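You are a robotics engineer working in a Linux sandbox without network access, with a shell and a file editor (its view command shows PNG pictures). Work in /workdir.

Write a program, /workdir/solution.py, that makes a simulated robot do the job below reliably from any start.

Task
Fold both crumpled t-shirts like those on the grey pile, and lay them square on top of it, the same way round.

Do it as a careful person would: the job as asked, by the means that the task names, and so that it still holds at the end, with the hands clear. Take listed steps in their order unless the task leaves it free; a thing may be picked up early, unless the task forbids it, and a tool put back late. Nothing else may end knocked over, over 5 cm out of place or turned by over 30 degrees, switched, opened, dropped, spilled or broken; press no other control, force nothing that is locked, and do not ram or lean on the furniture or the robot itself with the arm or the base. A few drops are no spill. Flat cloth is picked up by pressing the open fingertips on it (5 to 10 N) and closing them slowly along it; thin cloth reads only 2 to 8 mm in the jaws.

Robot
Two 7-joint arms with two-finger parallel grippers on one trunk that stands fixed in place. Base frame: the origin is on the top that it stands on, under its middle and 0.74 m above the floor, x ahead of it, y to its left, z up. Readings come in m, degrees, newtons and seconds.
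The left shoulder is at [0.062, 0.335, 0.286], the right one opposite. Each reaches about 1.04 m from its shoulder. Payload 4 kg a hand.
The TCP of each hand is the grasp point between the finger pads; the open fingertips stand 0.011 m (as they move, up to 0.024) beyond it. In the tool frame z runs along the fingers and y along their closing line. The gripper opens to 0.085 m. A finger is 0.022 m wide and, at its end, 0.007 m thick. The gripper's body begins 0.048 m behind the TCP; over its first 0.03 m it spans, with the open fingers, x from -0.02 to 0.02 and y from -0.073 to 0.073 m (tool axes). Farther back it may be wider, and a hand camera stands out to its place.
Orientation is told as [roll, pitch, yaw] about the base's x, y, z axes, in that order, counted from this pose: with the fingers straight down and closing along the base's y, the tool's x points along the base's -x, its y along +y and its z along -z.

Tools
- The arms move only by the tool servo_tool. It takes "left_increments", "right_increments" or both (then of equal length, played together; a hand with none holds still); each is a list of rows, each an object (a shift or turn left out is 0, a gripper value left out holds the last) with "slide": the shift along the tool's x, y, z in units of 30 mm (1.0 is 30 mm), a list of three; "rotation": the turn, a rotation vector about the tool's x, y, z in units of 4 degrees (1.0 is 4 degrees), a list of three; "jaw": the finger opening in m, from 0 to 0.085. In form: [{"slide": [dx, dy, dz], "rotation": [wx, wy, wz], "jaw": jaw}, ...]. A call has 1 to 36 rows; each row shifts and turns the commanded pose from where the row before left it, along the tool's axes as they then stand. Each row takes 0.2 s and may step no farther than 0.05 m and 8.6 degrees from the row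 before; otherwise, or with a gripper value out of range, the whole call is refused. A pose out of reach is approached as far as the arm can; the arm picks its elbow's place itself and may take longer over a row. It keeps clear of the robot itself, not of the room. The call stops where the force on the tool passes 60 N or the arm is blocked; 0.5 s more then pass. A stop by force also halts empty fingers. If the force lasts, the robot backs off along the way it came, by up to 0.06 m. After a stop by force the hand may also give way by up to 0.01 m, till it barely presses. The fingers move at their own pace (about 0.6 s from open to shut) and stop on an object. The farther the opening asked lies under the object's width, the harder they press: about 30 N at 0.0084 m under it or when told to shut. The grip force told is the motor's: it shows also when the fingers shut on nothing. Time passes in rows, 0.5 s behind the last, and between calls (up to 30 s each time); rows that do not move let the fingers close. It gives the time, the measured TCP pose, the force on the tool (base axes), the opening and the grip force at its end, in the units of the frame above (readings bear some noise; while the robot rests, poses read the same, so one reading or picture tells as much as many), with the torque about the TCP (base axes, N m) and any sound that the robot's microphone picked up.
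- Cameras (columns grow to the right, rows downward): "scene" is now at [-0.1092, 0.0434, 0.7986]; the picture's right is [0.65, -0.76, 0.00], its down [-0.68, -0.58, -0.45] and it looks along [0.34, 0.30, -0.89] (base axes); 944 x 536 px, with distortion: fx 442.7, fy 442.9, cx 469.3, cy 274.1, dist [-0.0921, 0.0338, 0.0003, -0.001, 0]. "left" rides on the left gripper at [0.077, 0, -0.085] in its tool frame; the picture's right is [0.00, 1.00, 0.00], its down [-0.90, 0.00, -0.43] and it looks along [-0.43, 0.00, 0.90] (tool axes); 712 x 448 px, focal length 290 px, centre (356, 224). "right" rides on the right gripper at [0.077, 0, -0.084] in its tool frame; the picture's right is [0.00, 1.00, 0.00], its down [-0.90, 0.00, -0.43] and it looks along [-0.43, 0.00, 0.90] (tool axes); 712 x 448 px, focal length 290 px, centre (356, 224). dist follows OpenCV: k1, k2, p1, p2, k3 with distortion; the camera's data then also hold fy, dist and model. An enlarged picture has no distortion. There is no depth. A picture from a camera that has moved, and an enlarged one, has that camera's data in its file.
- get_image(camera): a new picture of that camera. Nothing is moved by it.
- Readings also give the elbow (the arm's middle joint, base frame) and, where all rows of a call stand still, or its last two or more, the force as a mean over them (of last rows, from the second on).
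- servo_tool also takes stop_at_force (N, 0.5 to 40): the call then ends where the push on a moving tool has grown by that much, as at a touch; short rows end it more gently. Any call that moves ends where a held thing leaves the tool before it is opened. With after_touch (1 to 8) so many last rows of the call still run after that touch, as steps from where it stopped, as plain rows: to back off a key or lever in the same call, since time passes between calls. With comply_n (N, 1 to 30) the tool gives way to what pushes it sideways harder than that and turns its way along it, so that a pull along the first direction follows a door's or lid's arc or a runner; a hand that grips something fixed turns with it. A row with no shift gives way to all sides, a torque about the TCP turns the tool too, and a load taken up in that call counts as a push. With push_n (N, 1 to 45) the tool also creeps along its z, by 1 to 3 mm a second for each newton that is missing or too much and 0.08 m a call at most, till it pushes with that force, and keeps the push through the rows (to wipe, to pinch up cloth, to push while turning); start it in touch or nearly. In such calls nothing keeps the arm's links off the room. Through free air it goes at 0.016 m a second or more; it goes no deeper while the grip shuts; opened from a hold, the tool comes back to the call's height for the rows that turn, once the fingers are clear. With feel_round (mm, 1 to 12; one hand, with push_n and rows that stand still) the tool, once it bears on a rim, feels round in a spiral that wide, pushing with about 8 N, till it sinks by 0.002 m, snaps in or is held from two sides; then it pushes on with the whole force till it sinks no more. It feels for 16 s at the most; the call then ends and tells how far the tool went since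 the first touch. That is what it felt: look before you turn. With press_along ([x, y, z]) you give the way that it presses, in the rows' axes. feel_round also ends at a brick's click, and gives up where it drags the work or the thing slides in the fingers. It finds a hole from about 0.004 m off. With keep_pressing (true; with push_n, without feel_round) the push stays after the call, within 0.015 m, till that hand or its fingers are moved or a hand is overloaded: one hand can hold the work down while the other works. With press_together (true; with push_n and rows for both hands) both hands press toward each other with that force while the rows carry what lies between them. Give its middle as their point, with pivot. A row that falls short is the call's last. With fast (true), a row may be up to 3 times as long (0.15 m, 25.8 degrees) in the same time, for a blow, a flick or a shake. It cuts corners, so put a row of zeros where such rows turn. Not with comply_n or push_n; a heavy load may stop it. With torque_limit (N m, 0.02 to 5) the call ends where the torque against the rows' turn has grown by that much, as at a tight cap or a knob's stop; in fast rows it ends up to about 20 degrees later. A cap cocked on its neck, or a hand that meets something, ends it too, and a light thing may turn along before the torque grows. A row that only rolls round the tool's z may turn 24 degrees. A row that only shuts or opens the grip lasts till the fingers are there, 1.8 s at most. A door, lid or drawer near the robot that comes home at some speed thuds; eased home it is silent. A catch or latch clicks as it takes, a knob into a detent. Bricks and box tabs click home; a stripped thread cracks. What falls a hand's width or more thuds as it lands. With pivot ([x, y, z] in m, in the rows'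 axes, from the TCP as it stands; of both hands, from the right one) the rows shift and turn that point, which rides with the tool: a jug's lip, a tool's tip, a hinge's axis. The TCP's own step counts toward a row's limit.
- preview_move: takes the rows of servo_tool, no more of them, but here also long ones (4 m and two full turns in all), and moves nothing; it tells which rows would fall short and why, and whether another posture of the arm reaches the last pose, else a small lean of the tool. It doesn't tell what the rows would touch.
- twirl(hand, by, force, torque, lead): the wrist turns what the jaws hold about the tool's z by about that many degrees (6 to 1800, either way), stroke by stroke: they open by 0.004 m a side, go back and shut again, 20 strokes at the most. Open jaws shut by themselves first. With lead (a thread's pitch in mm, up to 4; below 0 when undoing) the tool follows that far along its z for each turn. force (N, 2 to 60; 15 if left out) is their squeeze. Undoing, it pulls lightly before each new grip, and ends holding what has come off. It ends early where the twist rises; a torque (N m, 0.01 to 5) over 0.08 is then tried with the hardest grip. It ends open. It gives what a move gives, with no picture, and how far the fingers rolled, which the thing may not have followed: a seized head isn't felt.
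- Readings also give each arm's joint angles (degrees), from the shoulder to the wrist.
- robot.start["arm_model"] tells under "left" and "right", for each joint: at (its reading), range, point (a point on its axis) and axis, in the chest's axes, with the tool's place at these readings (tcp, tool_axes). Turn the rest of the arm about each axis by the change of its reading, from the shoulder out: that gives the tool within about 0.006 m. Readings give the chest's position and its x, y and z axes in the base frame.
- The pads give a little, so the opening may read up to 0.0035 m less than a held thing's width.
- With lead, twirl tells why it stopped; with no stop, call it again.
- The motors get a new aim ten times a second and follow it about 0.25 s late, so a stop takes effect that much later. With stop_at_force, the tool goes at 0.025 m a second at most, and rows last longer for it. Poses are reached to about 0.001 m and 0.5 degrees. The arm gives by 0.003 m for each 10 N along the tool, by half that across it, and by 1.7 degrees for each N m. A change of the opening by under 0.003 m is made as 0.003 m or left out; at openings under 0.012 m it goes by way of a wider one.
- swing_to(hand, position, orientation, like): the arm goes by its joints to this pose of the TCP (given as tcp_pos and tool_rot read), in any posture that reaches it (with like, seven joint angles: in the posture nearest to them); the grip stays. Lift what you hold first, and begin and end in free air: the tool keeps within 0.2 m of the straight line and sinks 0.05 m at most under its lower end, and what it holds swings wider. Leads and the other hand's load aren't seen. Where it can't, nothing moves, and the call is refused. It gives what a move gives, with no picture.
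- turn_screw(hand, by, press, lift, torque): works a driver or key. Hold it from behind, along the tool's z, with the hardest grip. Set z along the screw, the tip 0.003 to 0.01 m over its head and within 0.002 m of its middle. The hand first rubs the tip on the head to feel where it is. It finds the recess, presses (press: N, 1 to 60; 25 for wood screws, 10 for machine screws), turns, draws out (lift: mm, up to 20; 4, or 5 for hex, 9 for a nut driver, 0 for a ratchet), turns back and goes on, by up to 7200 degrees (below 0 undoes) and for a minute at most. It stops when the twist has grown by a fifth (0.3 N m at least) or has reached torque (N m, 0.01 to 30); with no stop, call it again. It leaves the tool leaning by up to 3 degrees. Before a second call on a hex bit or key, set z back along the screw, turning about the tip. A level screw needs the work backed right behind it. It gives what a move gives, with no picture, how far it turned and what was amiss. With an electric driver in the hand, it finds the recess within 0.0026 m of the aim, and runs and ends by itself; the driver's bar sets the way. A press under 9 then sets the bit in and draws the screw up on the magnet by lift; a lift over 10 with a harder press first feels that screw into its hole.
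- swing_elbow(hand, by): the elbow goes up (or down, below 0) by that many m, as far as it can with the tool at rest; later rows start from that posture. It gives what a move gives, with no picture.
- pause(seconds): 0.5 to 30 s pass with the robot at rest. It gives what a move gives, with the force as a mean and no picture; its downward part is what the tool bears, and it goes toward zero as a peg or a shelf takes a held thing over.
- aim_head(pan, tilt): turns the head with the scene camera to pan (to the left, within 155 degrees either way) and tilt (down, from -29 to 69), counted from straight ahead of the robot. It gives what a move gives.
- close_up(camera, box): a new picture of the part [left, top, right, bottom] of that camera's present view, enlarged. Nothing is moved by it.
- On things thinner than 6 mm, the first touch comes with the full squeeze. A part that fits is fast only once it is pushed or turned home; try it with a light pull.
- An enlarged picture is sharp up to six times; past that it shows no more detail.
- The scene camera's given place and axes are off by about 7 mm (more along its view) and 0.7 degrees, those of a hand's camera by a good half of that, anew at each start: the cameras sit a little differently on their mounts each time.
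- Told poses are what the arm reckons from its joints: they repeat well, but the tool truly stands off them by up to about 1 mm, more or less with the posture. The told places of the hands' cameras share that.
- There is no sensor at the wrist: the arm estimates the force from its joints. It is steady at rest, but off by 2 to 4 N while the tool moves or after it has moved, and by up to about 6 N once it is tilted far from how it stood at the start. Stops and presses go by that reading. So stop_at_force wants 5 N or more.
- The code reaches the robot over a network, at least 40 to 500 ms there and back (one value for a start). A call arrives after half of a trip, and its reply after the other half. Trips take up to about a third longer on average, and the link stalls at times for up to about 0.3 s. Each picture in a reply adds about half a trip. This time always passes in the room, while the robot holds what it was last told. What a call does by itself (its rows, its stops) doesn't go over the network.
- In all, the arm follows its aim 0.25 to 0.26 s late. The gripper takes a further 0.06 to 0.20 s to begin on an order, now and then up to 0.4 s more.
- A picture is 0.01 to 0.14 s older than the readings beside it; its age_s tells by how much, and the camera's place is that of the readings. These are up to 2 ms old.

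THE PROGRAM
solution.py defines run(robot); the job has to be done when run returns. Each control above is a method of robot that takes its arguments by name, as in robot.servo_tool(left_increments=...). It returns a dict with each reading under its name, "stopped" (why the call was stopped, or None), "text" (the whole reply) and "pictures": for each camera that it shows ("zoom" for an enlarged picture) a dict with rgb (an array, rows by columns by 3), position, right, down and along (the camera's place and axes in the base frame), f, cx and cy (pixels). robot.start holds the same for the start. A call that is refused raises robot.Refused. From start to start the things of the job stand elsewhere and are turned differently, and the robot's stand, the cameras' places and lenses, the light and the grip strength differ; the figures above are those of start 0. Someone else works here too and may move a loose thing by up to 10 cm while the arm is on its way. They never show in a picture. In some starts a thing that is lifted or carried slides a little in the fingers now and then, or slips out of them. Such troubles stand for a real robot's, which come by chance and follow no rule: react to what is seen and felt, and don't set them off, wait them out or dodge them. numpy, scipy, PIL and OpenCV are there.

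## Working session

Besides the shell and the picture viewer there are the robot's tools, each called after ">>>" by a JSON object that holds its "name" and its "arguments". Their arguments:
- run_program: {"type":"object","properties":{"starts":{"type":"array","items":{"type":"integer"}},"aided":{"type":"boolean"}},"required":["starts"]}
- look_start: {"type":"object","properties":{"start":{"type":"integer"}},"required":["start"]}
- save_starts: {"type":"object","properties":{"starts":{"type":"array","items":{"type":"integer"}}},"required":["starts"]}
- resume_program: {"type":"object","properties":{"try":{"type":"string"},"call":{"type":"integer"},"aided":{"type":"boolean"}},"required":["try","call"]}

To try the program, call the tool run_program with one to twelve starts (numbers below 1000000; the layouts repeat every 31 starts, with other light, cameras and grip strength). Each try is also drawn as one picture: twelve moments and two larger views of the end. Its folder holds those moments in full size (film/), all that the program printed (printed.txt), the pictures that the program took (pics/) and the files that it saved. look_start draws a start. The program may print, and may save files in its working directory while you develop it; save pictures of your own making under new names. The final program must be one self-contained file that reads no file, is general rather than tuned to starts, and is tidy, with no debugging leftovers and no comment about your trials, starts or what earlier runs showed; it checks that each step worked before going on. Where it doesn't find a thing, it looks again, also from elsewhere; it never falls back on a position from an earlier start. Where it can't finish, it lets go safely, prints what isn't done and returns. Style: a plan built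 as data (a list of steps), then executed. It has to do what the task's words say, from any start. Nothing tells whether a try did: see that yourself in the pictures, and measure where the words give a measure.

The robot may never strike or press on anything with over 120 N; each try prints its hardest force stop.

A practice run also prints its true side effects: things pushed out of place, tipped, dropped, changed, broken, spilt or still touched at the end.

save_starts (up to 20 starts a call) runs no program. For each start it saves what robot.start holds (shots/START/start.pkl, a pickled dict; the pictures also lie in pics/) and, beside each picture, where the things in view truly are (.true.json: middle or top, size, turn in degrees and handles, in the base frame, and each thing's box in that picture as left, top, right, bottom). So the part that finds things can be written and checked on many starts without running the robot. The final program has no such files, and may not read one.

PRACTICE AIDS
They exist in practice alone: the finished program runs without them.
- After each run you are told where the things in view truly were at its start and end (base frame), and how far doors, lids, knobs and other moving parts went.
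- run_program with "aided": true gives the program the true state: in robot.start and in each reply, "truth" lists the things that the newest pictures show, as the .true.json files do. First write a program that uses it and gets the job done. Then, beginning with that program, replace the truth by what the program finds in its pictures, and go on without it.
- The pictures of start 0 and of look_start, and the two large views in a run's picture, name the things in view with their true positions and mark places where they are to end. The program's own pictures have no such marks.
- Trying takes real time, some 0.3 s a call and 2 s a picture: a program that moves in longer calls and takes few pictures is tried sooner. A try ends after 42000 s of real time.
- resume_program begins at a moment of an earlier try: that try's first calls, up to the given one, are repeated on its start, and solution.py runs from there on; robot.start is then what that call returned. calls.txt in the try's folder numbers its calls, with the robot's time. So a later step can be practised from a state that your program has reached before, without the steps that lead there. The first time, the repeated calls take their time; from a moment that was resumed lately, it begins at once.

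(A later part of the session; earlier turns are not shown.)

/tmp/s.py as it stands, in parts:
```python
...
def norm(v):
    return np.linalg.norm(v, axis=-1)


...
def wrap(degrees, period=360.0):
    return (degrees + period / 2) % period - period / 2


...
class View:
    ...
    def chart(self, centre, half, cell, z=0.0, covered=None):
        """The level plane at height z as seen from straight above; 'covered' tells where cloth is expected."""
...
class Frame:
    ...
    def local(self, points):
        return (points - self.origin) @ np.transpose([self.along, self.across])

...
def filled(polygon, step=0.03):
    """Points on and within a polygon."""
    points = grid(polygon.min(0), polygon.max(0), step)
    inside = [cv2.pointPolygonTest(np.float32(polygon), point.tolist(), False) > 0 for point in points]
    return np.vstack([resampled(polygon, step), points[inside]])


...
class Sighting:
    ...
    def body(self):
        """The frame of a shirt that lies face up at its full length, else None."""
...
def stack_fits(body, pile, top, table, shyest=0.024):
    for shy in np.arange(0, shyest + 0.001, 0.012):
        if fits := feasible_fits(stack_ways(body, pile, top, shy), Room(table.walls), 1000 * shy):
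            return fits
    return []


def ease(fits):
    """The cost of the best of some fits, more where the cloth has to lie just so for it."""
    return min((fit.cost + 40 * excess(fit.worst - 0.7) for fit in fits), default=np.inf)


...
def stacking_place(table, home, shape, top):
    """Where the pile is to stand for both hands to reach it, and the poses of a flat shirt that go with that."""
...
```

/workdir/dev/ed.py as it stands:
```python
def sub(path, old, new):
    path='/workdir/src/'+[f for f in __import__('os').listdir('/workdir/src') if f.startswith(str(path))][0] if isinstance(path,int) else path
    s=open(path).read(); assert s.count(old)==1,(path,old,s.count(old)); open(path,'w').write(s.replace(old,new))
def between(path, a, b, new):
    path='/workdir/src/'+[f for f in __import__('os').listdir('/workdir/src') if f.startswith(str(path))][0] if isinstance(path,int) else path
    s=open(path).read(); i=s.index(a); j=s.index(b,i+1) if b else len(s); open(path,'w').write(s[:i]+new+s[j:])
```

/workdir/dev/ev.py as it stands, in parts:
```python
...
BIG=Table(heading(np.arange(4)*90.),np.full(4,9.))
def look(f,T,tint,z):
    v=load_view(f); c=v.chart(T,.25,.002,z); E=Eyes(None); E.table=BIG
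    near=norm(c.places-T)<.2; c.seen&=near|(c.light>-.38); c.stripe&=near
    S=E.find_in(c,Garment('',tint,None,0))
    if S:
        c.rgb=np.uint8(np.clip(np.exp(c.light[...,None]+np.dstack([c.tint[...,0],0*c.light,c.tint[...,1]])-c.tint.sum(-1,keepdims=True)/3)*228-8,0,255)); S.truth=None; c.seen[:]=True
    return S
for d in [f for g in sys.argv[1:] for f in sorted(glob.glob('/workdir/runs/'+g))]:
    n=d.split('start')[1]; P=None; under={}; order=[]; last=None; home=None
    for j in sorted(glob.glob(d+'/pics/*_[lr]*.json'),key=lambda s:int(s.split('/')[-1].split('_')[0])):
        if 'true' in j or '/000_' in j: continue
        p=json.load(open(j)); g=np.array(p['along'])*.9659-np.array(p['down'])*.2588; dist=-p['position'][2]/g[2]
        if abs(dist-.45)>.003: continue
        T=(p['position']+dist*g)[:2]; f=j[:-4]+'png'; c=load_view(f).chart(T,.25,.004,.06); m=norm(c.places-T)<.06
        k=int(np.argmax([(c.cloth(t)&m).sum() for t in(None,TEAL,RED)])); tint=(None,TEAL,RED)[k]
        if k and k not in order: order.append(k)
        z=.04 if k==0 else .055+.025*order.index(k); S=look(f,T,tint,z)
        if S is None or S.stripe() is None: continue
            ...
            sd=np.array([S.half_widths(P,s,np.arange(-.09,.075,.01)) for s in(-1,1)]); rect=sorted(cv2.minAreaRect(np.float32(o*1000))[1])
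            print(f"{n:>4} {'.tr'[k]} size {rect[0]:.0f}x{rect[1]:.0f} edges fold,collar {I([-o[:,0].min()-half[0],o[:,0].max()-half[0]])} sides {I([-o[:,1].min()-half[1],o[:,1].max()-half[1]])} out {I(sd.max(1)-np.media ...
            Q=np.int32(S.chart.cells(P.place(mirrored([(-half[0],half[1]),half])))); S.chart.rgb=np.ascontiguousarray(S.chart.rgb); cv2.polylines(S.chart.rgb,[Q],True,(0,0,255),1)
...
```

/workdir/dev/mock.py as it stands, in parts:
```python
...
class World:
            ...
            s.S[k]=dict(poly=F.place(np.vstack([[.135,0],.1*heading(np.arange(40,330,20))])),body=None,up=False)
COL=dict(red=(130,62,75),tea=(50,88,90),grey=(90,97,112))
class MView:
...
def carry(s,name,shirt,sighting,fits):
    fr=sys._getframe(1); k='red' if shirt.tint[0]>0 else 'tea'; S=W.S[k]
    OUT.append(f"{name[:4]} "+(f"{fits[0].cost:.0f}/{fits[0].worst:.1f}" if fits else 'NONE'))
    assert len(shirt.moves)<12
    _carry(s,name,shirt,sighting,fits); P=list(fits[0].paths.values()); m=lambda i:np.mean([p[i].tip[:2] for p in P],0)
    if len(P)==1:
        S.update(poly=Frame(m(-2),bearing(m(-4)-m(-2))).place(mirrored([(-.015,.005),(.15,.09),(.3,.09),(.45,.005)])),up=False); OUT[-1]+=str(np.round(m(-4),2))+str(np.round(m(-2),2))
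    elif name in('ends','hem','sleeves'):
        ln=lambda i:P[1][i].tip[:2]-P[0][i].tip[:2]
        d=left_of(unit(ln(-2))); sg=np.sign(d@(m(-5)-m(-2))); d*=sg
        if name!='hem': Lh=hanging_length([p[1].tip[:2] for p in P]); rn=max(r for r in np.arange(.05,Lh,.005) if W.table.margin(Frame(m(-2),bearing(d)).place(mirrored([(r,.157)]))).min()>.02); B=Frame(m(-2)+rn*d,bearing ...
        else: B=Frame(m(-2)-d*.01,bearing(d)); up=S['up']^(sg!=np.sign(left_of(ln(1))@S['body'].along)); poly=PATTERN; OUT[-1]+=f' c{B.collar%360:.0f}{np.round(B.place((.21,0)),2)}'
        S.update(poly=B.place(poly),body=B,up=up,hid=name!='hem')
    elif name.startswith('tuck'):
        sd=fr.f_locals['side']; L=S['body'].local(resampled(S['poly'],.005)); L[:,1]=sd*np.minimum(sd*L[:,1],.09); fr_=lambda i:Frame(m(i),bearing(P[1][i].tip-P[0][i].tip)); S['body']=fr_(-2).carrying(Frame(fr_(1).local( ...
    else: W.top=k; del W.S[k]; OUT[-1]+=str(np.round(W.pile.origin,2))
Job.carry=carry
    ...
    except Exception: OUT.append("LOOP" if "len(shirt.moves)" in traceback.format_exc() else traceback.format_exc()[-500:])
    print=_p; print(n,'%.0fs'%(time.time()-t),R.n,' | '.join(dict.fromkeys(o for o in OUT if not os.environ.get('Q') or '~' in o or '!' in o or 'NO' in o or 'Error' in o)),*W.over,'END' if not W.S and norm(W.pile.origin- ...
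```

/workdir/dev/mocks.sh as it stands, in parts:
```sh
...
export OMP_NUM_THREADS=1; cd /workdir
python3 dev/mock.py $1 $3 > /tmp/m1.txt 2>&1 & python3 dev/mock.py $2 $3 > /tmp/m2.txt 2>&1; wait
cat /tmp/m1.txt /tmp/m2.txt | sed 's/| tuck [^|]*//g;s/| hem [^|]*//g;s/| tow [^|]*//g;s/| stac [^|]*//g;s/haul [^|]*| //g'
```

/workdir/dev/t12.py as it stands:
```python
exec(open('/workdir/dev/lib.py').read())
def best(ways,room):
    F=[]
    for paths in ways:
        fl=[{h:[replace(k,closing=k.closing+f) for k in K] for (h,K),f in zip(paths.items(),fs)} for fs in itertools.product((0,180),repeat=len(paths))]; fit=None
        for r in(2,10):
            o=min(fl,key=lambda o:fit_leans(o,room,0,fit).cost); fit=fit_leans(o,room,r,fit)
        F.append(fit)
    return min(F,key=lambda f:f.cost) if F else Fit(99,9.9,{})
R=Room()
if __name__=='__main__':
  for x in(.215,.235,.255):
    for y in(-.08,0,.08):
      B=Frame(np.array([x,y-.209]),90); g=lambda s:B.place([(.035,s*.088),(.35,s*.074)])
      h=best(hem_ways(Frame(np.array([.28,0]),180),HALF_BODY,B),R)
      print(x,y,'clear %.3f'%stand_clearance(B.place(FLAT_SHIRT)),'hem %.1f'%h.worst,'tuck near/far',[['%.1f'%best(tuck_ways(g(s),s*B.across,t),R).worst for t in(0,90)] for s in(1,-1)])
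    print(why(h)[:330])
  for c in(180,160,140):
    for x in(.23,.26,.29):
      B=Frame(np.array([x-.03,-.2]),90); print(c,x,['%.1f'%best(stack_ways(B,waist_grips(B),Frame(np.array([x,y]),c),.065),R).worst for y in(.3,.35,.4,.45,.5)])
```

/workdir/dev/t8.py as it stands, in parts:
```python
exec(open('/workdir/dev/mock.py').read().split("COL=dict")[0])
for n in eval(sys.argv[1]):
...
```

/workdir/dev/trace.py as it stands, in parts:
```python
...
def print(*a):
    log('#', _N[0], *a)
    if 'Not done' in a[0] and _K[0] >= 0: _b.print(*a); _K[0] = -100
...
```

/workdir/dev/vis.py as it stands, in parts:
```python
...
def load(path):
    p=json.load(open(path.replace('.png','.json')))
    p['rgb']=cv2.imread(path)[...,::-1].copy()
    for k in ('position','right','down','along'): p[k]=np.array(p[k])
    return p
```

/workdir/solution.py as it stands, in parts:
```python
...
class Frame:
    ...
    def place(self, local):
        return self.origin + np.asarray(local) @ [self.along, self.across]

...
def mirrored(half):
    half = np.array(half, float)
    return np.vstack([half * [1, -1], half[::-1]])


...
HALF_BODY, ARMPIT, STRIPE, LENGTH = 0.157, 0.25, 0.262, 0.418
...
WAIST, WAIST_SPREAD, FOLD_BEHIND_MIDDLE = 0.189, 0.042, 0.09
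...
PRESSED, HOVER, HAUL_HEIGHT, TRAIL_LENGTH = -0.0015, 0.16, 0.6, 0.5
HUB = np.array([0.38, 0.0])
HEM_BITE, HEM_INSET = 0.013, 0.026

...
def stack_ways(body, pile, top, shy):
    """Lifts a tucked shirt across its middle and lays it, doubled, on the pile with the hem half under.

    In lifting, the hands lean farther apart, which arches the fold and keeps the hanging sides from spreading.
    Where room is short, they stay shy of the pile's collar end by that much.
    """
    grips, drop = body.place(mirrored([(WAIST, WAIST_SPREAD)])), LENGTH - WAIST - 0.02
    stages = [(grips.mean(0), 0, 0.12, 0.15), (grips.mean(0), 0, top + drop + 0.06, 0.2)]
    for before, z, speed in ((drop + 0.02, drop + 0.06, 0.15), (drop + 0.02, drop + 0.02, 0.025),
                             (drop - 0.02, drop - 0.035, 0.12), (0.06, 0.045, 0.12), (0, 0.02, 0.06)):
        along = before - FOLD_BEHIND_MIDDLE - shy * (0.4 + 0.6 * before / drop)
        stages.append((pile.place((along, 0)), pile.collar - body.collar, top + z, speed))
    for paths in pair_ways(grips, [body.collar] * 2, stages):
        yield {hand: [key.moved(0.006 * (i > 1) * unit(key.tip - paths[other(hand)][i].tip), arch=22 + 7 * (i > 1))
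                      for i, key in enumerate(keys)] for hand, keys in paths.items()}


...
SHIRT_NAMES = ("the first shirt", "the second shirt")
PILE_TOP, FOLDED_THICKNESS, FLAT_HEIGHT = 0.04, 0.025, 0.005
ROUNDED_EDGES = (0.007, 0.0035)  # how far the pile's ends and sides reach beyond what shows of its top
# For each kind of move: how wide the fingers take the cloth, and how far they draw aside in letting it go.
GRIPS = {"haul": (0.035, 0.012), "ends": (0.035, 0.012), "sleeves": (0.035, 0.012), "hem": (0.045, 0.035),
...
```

View /workdir/dev/a.png

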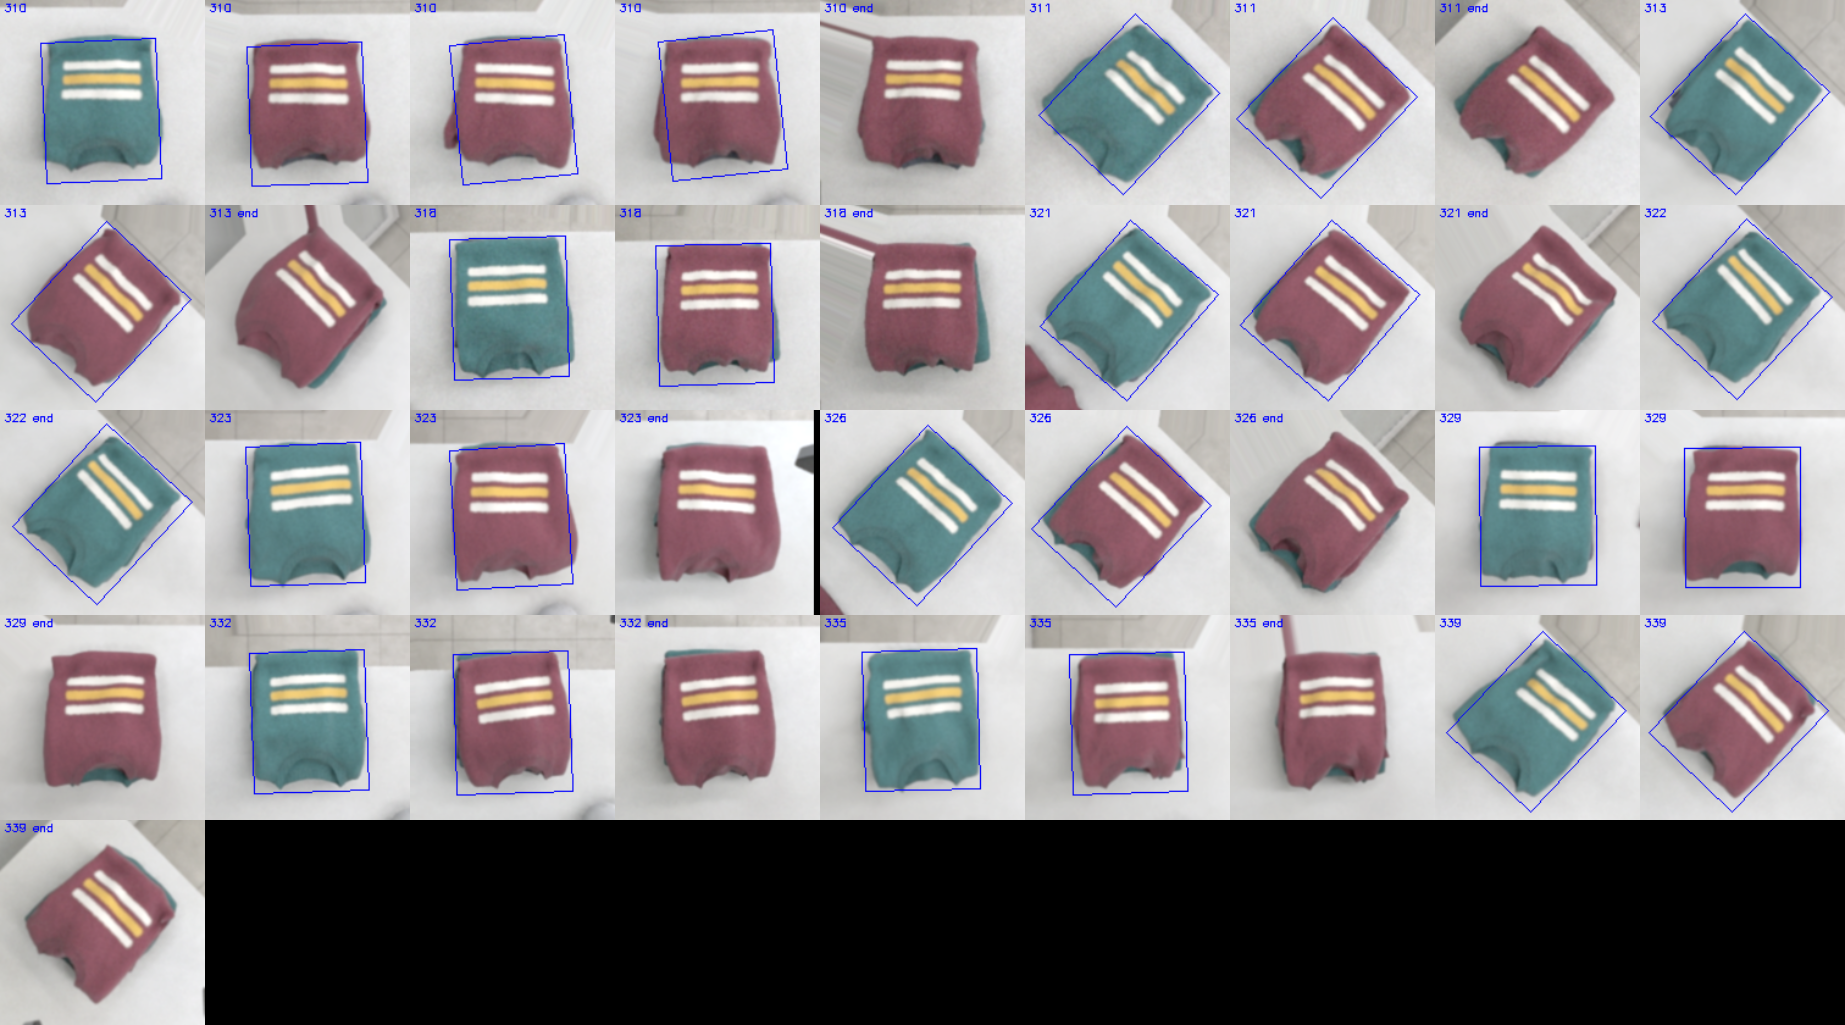

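```bash
cd /workdir && ls runs/047_start322/pics | wc -l; ls runs/047_start322/pics | tail -14 | tr '\n' ' '; cat runs/047_start322/printed.txt; for d in runs/047*; do echo $d $(ls $d/pics | wc -l); done
```

```text
192
444_right.json 444_right.png 454_left.json 454_left.png 456_left.json 456_left.png 463_left.json 463_left.png 465_left.json 465_left.png 471_left.json 471_left.png 473_left.json 473_left.png runs/047_start310 450
runs/047_start311 176
runs/047_start313 186
runs/047_start318 256
runs/047_start321 216
runs/047_start322 192
runs/047_start323 206
runs/047_start326 178
runs/047_start329 190
runs/047_start332 200
runs/047_start335 172
runs/047_start339 176
```

```bash
cd /workdir && export OMP_NUM_THREADS=1; python3 - <<'E'
import pickle,glob
for d in sorted(glob.glob('runs/041*'))[:2]:
    try: T=pickle.load(open(d+'/end.pk','rb'))
    except Exception as e: print(d,e); continue
    for t in T: print(d[-4:],{k:v for k,v in t.items() if k not in('box',)})
E
ls runs/047_start310/pics | grep true | head -3; python3 - <<'E'
import cv2,numpy as np
ims=[cv2.imread(f'/workdir/runs/047_start322/pics/{n}.png') for n in('444_right','454_left','456_left','473_left')]
cv2.imwrite('/workdir/dev/b.png',np.vstack([np.hstack(ims[:2]),np.hstack(ims[2:])]))
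E
ls runs/047_start322/pics | grep png | tail -14 | tr '\n' ' '
```

```text
t106 {'name': 'red t-shirt', 'centre': [0.237, 0.868, 0.084], 'corners': [[0.121, 0.942, 0.072], [0.123, 0.789, 0.076], [0.334, 0.79, 0.086], [0.327, 0.956, 0.078]], 'top_z': 0.115, 'own_corners': [[0.153, 0.848, 0.065], [0.189, 0.925, 0.084], [0.181, 0.852, 0.086], [0.177, 0.856, 0.08]], 'lies_open': 0.26, 'neck': [0.129, 0.848, 0.056]}
t106 {'name': 'teal t-shirt', 'centre': [0.245, 0.872, 0.055], 'corners': [[0.132, 0.954, 0.056], [0.133, 0.795, 0.058], [0.342, 0.795, 0.053], [0.342, 0.958, 0.05]], 'top_z': 0.075, 'own_corners': [[0.147, 0.805, 0.046], [0.175, 0.91, 0.05], [0.194, 0.859, 0.059], [0.205, 0.859, 0.047]], 'lies_open': 0.27, 'neck': [0.135, 0.869, 0.045]}
t123 {'name': 'red t-shirt', 'centre': [0.293, -0.193, 0.012], 'corners': [[0.227, 0.023, 0.003], [0.28, -0.459, 0.012], [0.312, -0.443, 0.017], [0.364, -0.001, 0.002]], 'top_z': 0.038, 'own_corners': [[0.293, -0.447, 0.011], [0.333, -0.237, 0.001], [0.238, 0.026, 0.003], [0.299, -0.163, 0.006]], 'lies_open': 0.39, 'neck': [0.289, -0.05, 0.002]}
t123 {'name': 'teal t-shirt', 'centre': [0.297, 0.227, 0.057], 'corners': [[0.184, 0.313, 0.043], [0.188, 0.14, 0.065], [0.396, 0.15, 0.057], [0.395, 0.31, 0.059]], 'top_z': 0.081, 'own_corners': [[0.211, 0.173, 0.046], [0.212, 0.252, 0.043], [0.256, 0.218, 0.047], [0.253, 0.259, 0.065]], 'lies_open': 0.27, 'neck': [0.182, 0.223, 0.043]}
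t123 {'name': 'folded grey t-shirt', 'centre': [0.281, 0.225, 0.031], 'size': [0.189, 0.229, 0.021], 'yaw': 91.0, 'tilt': 0, 'foot_top_z': [0.021, 0.042]}
t123 {'name': 'folded grey t-shirt', 'centre': [0.281, 0.233, 0.01], 'size': [0.189, 0.229, 0.021], 'yaw': 89.0, 'tilt': 0, 'foot_top_z': [-0.002, 0.022]}
416_left.png 425_left.png 427_left.png 429_left.png 433_right.png 436_left.png 443_left.png 444_right.png 454_left.png 456_left.png 463_left.png 465_left.png 471_left.png 473_left.png 
```

View /workdir/dev/b.png

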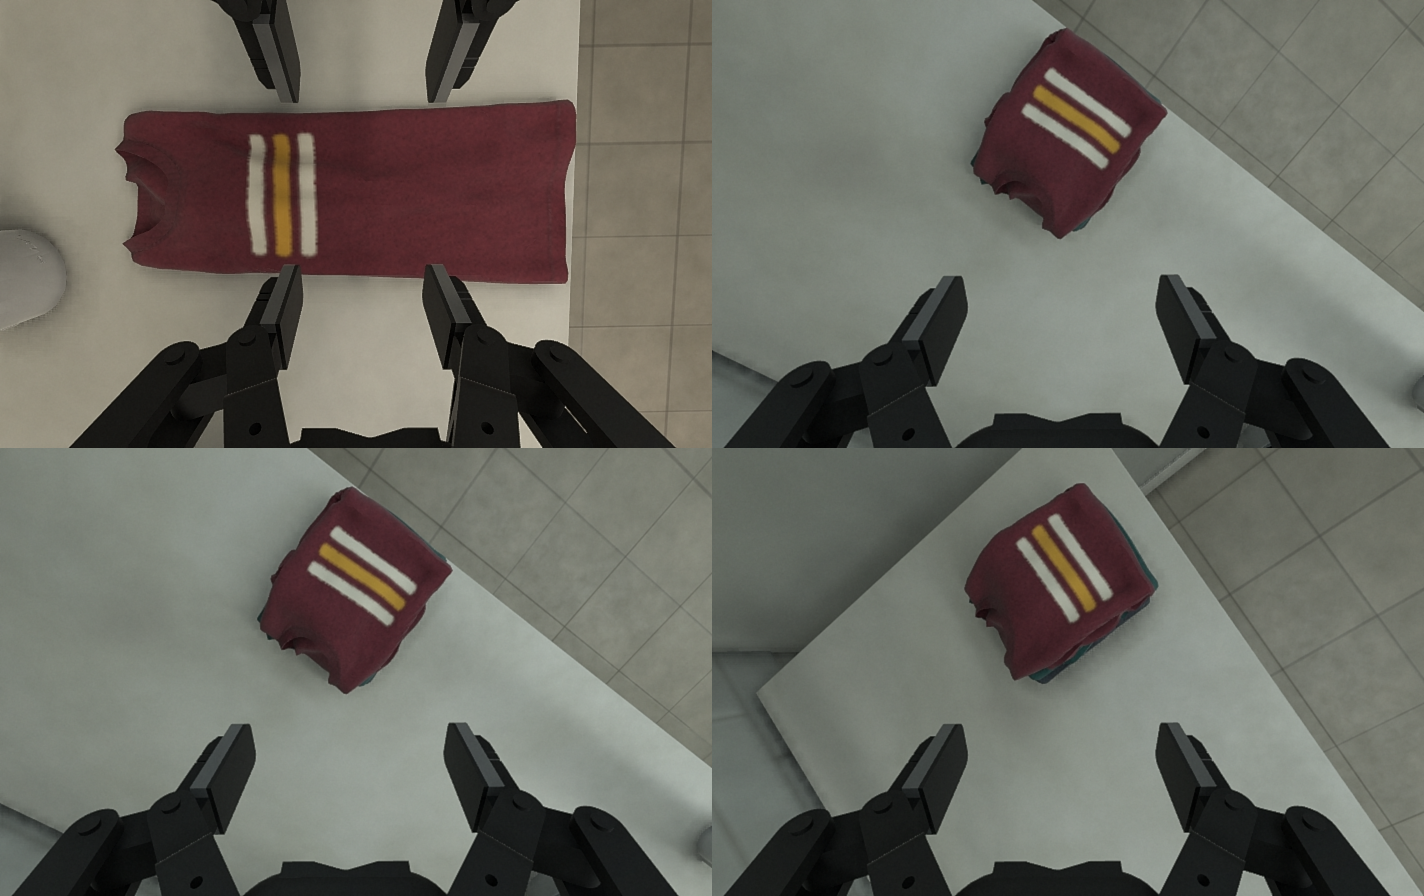

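View /workdir/runs/047_start310/film.png

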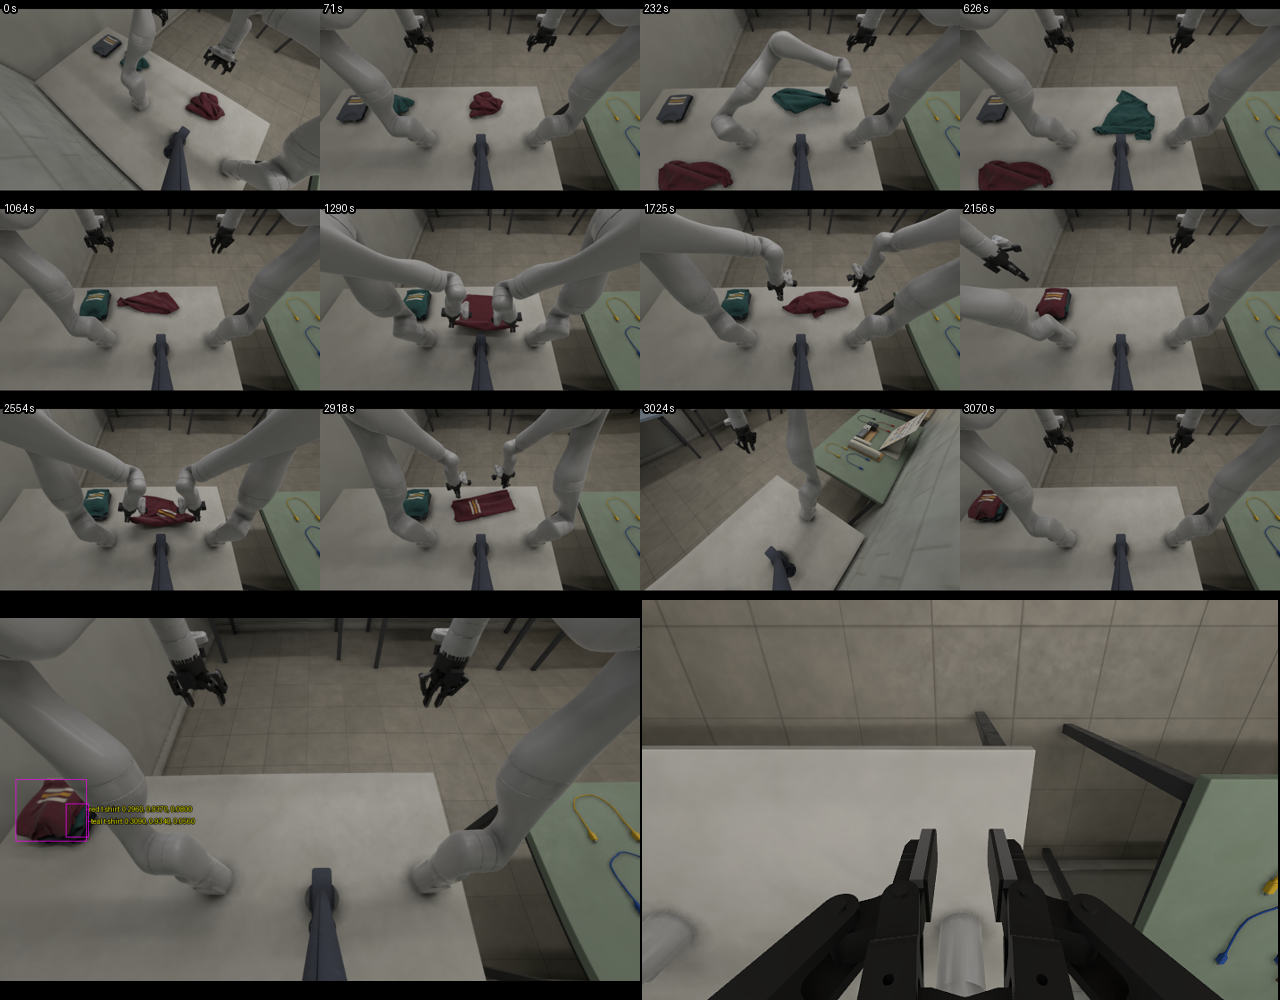

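```bash
cd /workdir && export OMP_NUM_THREADS=1; python3 - <<'E'
s=open('dev/ev.py').read()
s=s.replace("""        if abs(dist-.45)>.003: continue
        T=(p['position']+dist*g)[:2]; f=j[:-4]+'png';""","""        T=(p['position']+dist*g)[:2]; f=j[:-4]+'png'
        if abs(dist-.6)<.003: far.append((f,T))
        if abs(dist-.45)>.0015: continue
       """)
s=s.replace("home=None\n","home=None; far=[]\n")
s=s.replace("        if k and k not in order: order.append(k)\n        z=.04 if k==0 else .055+.025*order.index(k);","        order=[1,2]; z=.04 if k==0 else .055+.025*order.index(k);")
s=s.replace("def look(f,T,tint,z):","def look(f,T,tint,z,r=.2):").replace("v.chart(T,.25,.002,z)","v.chart(T,r+.05,.002,z)").replace("norm(c.places-T)<.2;","norm(c.places-T)<r;")
s=s.replace("""            print(f"{n:>4}""","""            st=''
            for ff,TT in far[:-3:-1]:
                S0=look(ff,TT,tint,.005,.27); B=S0 and S0.body()
                if B: l=B.local(S0.outline); l=l[np.abs(l[:,1])<.1]; st=f' strip {I([l[:,0].min(),l[:,0].max()])} c{B.collar%360:.0f} stripe {I(P.local(F.origin)[:1])}'; break
            print(f"{n:>4}""").replace("""{wrap(F.collar-P.collar):.0f}")""","""{wrap(F.collar-P.collar):.0f}"+st)""")
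open('dev/ev.py','w').write(s)
E
python3 dev/ev.py '044*' '046*' '047*' > /tmp/ev.txt; grep -A2 " 322 t" /tmp/ev.txt;  grep -v moved /tmp/ev.txt | sed 's/sides.*turn *[-0-9]*//; s/edges fold,collar//' | sort -k2,2 -s
```

```text
 129 r size 195x233    8  -3  strip  -6 416 c91 stripe -38
 154 r size 191x218    4 -12  strip -13 416 c272 stripe -44
  64 r size 167x210   -1 -16  strip -12 419 c105 stripe -42
  66 r size 183x212    5 -23  strip -23 424 c134 stripe -49
  71 r size 190x227    1  -2  strip -12 416 c91 stripe -43
  80 r size 201x221   -1  -5  strip -15 425 c234 stripe -42
  88 r size 180x220   -2  -7  strip -13 419 c89 stripe -39
  90 r size 178x217   -5  -3  strip -15 419 c268 stripe -42
 121 r size 173x217   -6  -5  strip -11 417 c254 stripe -37
 134 r size 181x217    9 -19  strip -13 423 c92 stripe -52
 142 r size 190x220   -4  -6  strip -14 417 c242 stripe -39
 151 r size 190x222   -3  -3  strip -16 422 c253 stripe -42
 192 r size 176x217    2 -12  strip -18 416 c87 stripe -46
 224 r size 187x221    4  -7  strip -19 420 c91 stripe -46
 310 r size 195x203    6 -30  strip -18 417 c106 stripe -50
 310 r size 205x206    1 -13  strip -16 425 c108 stripe -41
 310 r size 203x205   -3 -15  strip -15 421 c105 stripe -38
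 311 r size 177x219    1 -11  strip -14 418 c88 stripe -42
 313 r size 186x223    0  -5  strip -14 418 c135 stripe -38
 318 r size 182x206    0 -20  strip -18 417 c100 stripe -40
 321 r size 185x216   -4  -8  strip -14 415 c87 stripe -40
 323 r size 201x215    0 -14  strip -14 422 c90 stripe -40
 326 r size 185x208    2 -22  strip -12 414 c89 stripe -44
 329 r size 192x213    0 -13  strip -18 421 c102 stripe -44
 332 r size 185x210   -1 -11  strip -14 416 c91 stripe -38
 335 r size 176x208   -6 -13  strip -13 413 c103 stripe -34
 339 r size 179x209    0 -20  strip -14 422 c139 stripe -42
 129 t size 193x242    8   6  strip  -8 416 c89 stripe -41
 154 t size 207x227    0   1  strip -16 415 c269 stripe -43
 161 t size 205x222    2  -7  strip -17 422 c87 stripe -47
 161 t size 170x233    5  -4  strip  -7 422 c93 stripe -43
 193 t size 200x221   -1  -7  strip -20 416 c78 stripe -40
  64 t size 191x228   -1  -1  strip -14 421 c105 stripe -41
  66 t size 199x224    6 -11  strip -23 423 c128 stripe -49
  71 t size 195x235    7  -1  strip -13 416 c88 stripe -43
  72 t size 204x219   -1  -8  strip -17 420 c90 stripe -45
  80 t size 190x228   -3   3  strip -12 420 c240 stripe -41
  88 t size 197x227    2  -1  strip -11 421 c120 stripe -46
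  89 t size 198x227    1   1  strip -14 415 c258 stripe -43
  90 t size 194x232   -3   7  strip  -7 412 c251 stripe -39
 121 t size 191x226   -1   3  strip -14 420 c254 stripe -40
 134 t size 194x228    4  -5  strip -26 427 c85 stripe -52
 142 t size 190x230   -1   0  strip -13 415 c239 stripe -38
 151 t size 197x228   -1   0  strip -18 420 c257 stripe -41
 192 t size 182x228   -2   3  strip -14 418 c88 stripe -42
 224 t size 202x230    3  -1  strip -20 418 c87 stripe -44
 310 t size 194x214    7 -21  strip -17 412 c104 stripe -51
 311 t size 195x233    2   1  strip -10 419 c90 stripe -39
 313 t size 190x229    2  -1  strip -16 418 c134 stripe -40
 318 t size 191x223   -3  -3  strip -15 419 c98 stripe -37
 321 t size 192x226   -1  -2  strip -17 419 c103 stripe -42
 323 t size 197x229    2  -2  strip -14 420 c89 stripe -44
 326 t size 190x227    1  -3  strip -15 420 c87 stripe -42
 329 t size 182x221    2  -8 
 332 t size 184x222    1  -7  strip -14 416 c88 stripe -45
 335 t size 190x224   -1  -2  strip -11 419 c102 stripe -40
 339 t size 192x227    5  -8  strip -21 416 c126 stripe -45
```

```bash
cd /workdir && export OMP_NUM_THREADS=1; cp solution.py bak/solution_047.py; python3 - <<'E'
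exec(open('dev/ed.py').read())
sub(30,"""    grips, drop = body.place(mirrored([(WAIST, WAIST_SPREAD)])), LENGTH - WAIST - 0.02
""","""    waist = WAIST - (top - PILE_TOP) / 3  # a shirt that drapes over another needs more length for the same outline
    grips, drop = body.place(mirrored([(waist, WAIST_SPREAD)])), LENGTH - waist - 0.02
""")
sub(50,"""PILE_TOP, FOLDED_THICKNESS, FLAT_HEIGHT = 0.04, 0.025, 0.005
""","")
sub(30,"""HUB = np.array([0.38, 0.0])
""","""PILE_TOP, FOLDED_THICKNESS, FLAT_HEIGHT = 0.04, 0.025, 0.005
HUB = np.array([0.38, 0.0])
""")
s=open('dev/ev.py').read().replace("abs(dist-.45)>.0015","abs(dist-.45)>.005").replace("abs(dist-.6)<.003","abs(dist-.6)<.006"); open('dev/ev.py','w').write(s)
s=open('dev/mock.py').read()
s=s.replace("else: W.top=k; del W.S[k]; OUT[-1]+=str(np.round(W.pile.origin,2))","else: W.top=k; del W.S[k]; OUT[-1]+=str(np.round(W.pile.origin,2))+' ~shy%.0f'%(-(s.pile_pose.local(m(-2))[0]+FOLD_BEHIND_MIDDLE)/.4*1000)")
s=s.replace("or '~' in o or","or 'shy' in o or")
open('dev/mock.py','w').write(s)
E
python3 dev/ev.py '047*322' '047*321'; head -3 dev/t40.py | cut -c1-200
nohup sh -c 'Q=1 python3 dev/mock.py 0,8,16,22,25,29,4,10,2,7,14,6,27,18,28,30 > /tmp/m1 2>&1' >/dev/null 2>&1 &
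nohup sh -c 'Q=1 python3 dev/mock.py 1,3,5,9,11,12,13,15,17,19,20,21,23,24,26 > /tmp/m2 2>&1' >/dev/null 2>&1 &
sleep 540; cat /tmp/m1 /tmp/m2
```

```text
 322 t size 180x217 edges fold,collar  -3  -8 sides  -1  -7 out   8   8 print  -9 turn -4 strip -12 419 c135 stripe -45
 322 r size 175x203 edges fold,collar  -4 -17 sides  -2 -12 out   8   3 print  -4 turn -0 strip -12 420 c134 stripe -38
     pile moved   5   3 turned -0
 321 t size 192x226 edges fold,collar  -1  -2 sides   9  -6 out  10   2 print  -4 turn -1 strip -17 419 c103 stripe -42
 321 r size 185x216 edges fold,collar  -4  -8 sides  -1  -2 out   4   7 print   3 turn 1 strip -14 415 c87 stripe -40
     pile moved   2  -3 turned 1
exec(open('/workdir/dev/lib.py').read())
import re
AM=pickle.load(open('/workdir/shots/0/start.pkl','rb'))['arm_model']
0 191s 291 stac 10/0.6[0.33 0.42] ~shy0 -0.089 right 3 stac END
8 197s 278 stac 10/0.6[0.33 0.42] ~shy0 -0.143 left 2 haul END
1 202s 260 stac 11/0.4[0.58 0.33] ~shy-0 | stac 9/0.3[0.58 0.33] ~shy-0 -0.173 left 2 haul END
3 320s 283 stac 10/0.3[0.58 0.33] ~shy-0 | stac 9/0.3[0.58 0.33] ~shy-0 -0.076 right 3 ends END
```

```bash
cd /workdir && export OMP_NUM_THREADS=1; pkill -f "python3 dev/moc[k].py"; python3 - <<'E'
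exec(open('dev/ed.py').read())
sub(30,"waist = WAIST - (top - PILE_TOP) / 3  #","waist = WAIST - 0.4 * (top - PILE_TOP)  #")
E
awk 'length>120{print FILENAME": "FNR}' src/*.py
cat > dev/t49.py <<'E'
s=open('/workdir/dev/mock.py').read(); exec(s[:s.index('COL=dict')])
for n in eval(sys.argv[1]):
    W=World(n); shape=filled(mirrored([(-.1145,.0945),(.1145,.0945)])); o=[]
    for WAIST in (.199,.189):
        try:
            P,ws=stacking_place(W.table,W.pile,shape,.065); ws.sort(key=first)
            o.append(f"{P.origin.round(2)} n{len(ws)} "+' '.join(f"{b.collar}:{ease(stack_fits(b,P,.065,W.table)):.0f}" for c,b in ws[:3]))
        except Setback: o.append('NONE')
    print(n,' -> '.join(o),flush=True)
E
nohup sh -c 'python3 dev/t49.py 0,7,6,10,22,13,27,28,30,18,25,21,8,24,14,2 > /tmp/m1 2>&1' >/dev/null 2>&1 &
nohup sh -c 'python3 dev/t49.py 1,4,9,12,29,3,15,17,19,20,23,26,5,11,16 > /tmp/m2 2>&1' >/dev/null 2>&1 &
sleep 570; cat /tmp/m1 /tmp/m2
```

```text
0 [0.33 0.43] n10 105:9 105:10 90:10 -> [0.33 0.43] n10 105:10 105:11 90:11
7 [0.21 0.55] n1 90:28 -> [0.24 0.55] n1 90:28
6 [0.27 0.52] n6 90:15 90:15 90:15 -> [0.27 0.52] n7 90:16 90:16 90:17
shy-0 -0.028 right 3 ends END
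22 484s 286 stac 14/0.6[0.27 0.53] ~shy0 | stac 16/0.7[0.27 0.53] ~shy0 -0.179 right 3 slee END
1 [0.58 0.33] n10 90:9 120:8 105:9 -> [0.58 0.33] n10 90:9 120:9 105:10
4 [0.58 0.33] n9 90:9 120:8 105:9 -> [0.58 0.33] n9 90:9 120:9 105:10
```

```bash
kill 10160 10161; sleep 570; cat /tmp/m1 /tmp/m2 | tr -d '\0'
```

```text
0 [0.33 0.43] n10 105:9 105:10 90:10 -> [0.33 0.43] n10 105:10 105:11 90:11
7 [0.21 0.55] n1 90:28 -> [0.24 0.55] n1 90:28
6 [0.27 0.52] n6 90:15 90:15 90:15 -> [0.27 0.52] n7 90:16 90:16 90:17
10 [0.27 0.52] n6 90:15 90:15 90:15 -> [0.27 0.52] n7 90:16 90:16 90:17
22 [0.27 0.52] n6 90:15 90:15 90:15 -> [0.27 0.52] n7 90:16 90:16 90:17
13 [0.28 0.52] n10 105:13 90:14 90:14 -> [0.28 0.52] n10 105:14 90:15 90:15
27 [0.33 0.18] n7 270:12 270:12 255:11 -> [0.33 0.18] n8 270:13 270:13 255:11
28 [0.33 0.19] n8 270:13 270:13 270:13 -> [0.33 0.19] n10 270:13 270:13 270:14
1 [0.58 0.33] n10 90:9 120:8 105:9 -> [0.58 0.33] n10 90:9 120:9 105:10
4 [0.58 0.33] n9 90:9 120:8 105:9 -> [0.58 0.33] n9 90:9 120:9 105:10
9 [0.58 0.33] n10 90:9 120:8 105:9 -> [0.58 0.33] n10 90:9 120:9 105:10
12 [0.58 0.33] n10 90:9 120:8 105:9 -> [0.58 0.33] n10 90:9 120:9 105:10
29 [0.58 0.33] n10 90:9 120:8 105:9 -> [0.58 0.33] n10 90:9 120:9 105:10
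3 [0.58 0.33] n9 90:9 120:8 105:9 -> [0.58 0.33] n9 90:9 120:9 105:10
15 [0.33 0.43] n10 105:9 105:10 90:10 -> [0.33 0.43] n10 105:10 105:11 90:11
```

```bash
cd /workdir; sleep 420; tail -n +9 /tmp/m1 | tr -d '\0'; tail -n +8 /tmp/m2 | tr -d '\0'; kill 10188 10189 2>/dev/null; cat src/*.py > solution.py && python3 -m py_compile solution.py && rm -rf __pycache__ && cp -r src bak/src_048 && diff bak/solution_047.py solution.py; md5sum solution.py
```

```text
30 [0.28 0.22] n8 255:19 270:30 270:30 -> [0.28 0.22] n6 255:20 270:35 255:31
18 [0.33 0.28] n10 255:18 240:16 255:18 -> [0.33 0.28] n10 255:19 240:16 255:18
25 [0.33 0.43] n7 105:9 105:10 90:10 -> [0.33 0.43] n7 105:10 105:11 90:11
21 [0.33 0.43] n7 105:9 105:10 90:10 -> [0.33 0.43] n7 105:10 105:11 90:11
8 [0.33 0.43] n8 105:9 105:10 90:10 -> [0.33 0.43] n8 105:10 105:11 90:11
17 [0.33 0.43] n10 105:10 90:10 105:10 -> [0.33 0.4 ] n10 105:10 105:11 120:10
19 [0.33 0.43] n10 105:10 90:10 105:10 -> [0.33 0.4 ] n10 105:10 105:11 120:10
20 [0.33 0.43] n10 105:10 90:10 105:10 -> [0.33 0.4 ] n10 105:10 105:11 120:10
23 [0.33 0.43] n10 105:10 90:10 105:10 -> [0.33 0.4 ] n10 105:10 105:11 120:10
907a908
> PILE_TOP, FOLDED_THICKNESS, FLAT_HEIGHT = 0.04, 0.025, 0.005
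997c998,999
<     grips, drop = body.place(mirrored([(WAIST, WAIST_SPREAD)])), LENGTH - WAIST - 0.02
---
>     waist = WAIST - 0.4 * (top - PILE_TOP)  # a shirt that drapes over another needs more length for the same outline
>     grips, drop = body.place(mirrored([(waist, WAIST_SPREAD)])), LENGTH - waist - 0.02
1429d1430
< PILE_TOP, FOLDED_THICKNESS, FLAT_HEIGHT = 0.04, 0.025, 0.005
c4cdc03d94cd09fb9cf4af366fae8b00  solution.py
```

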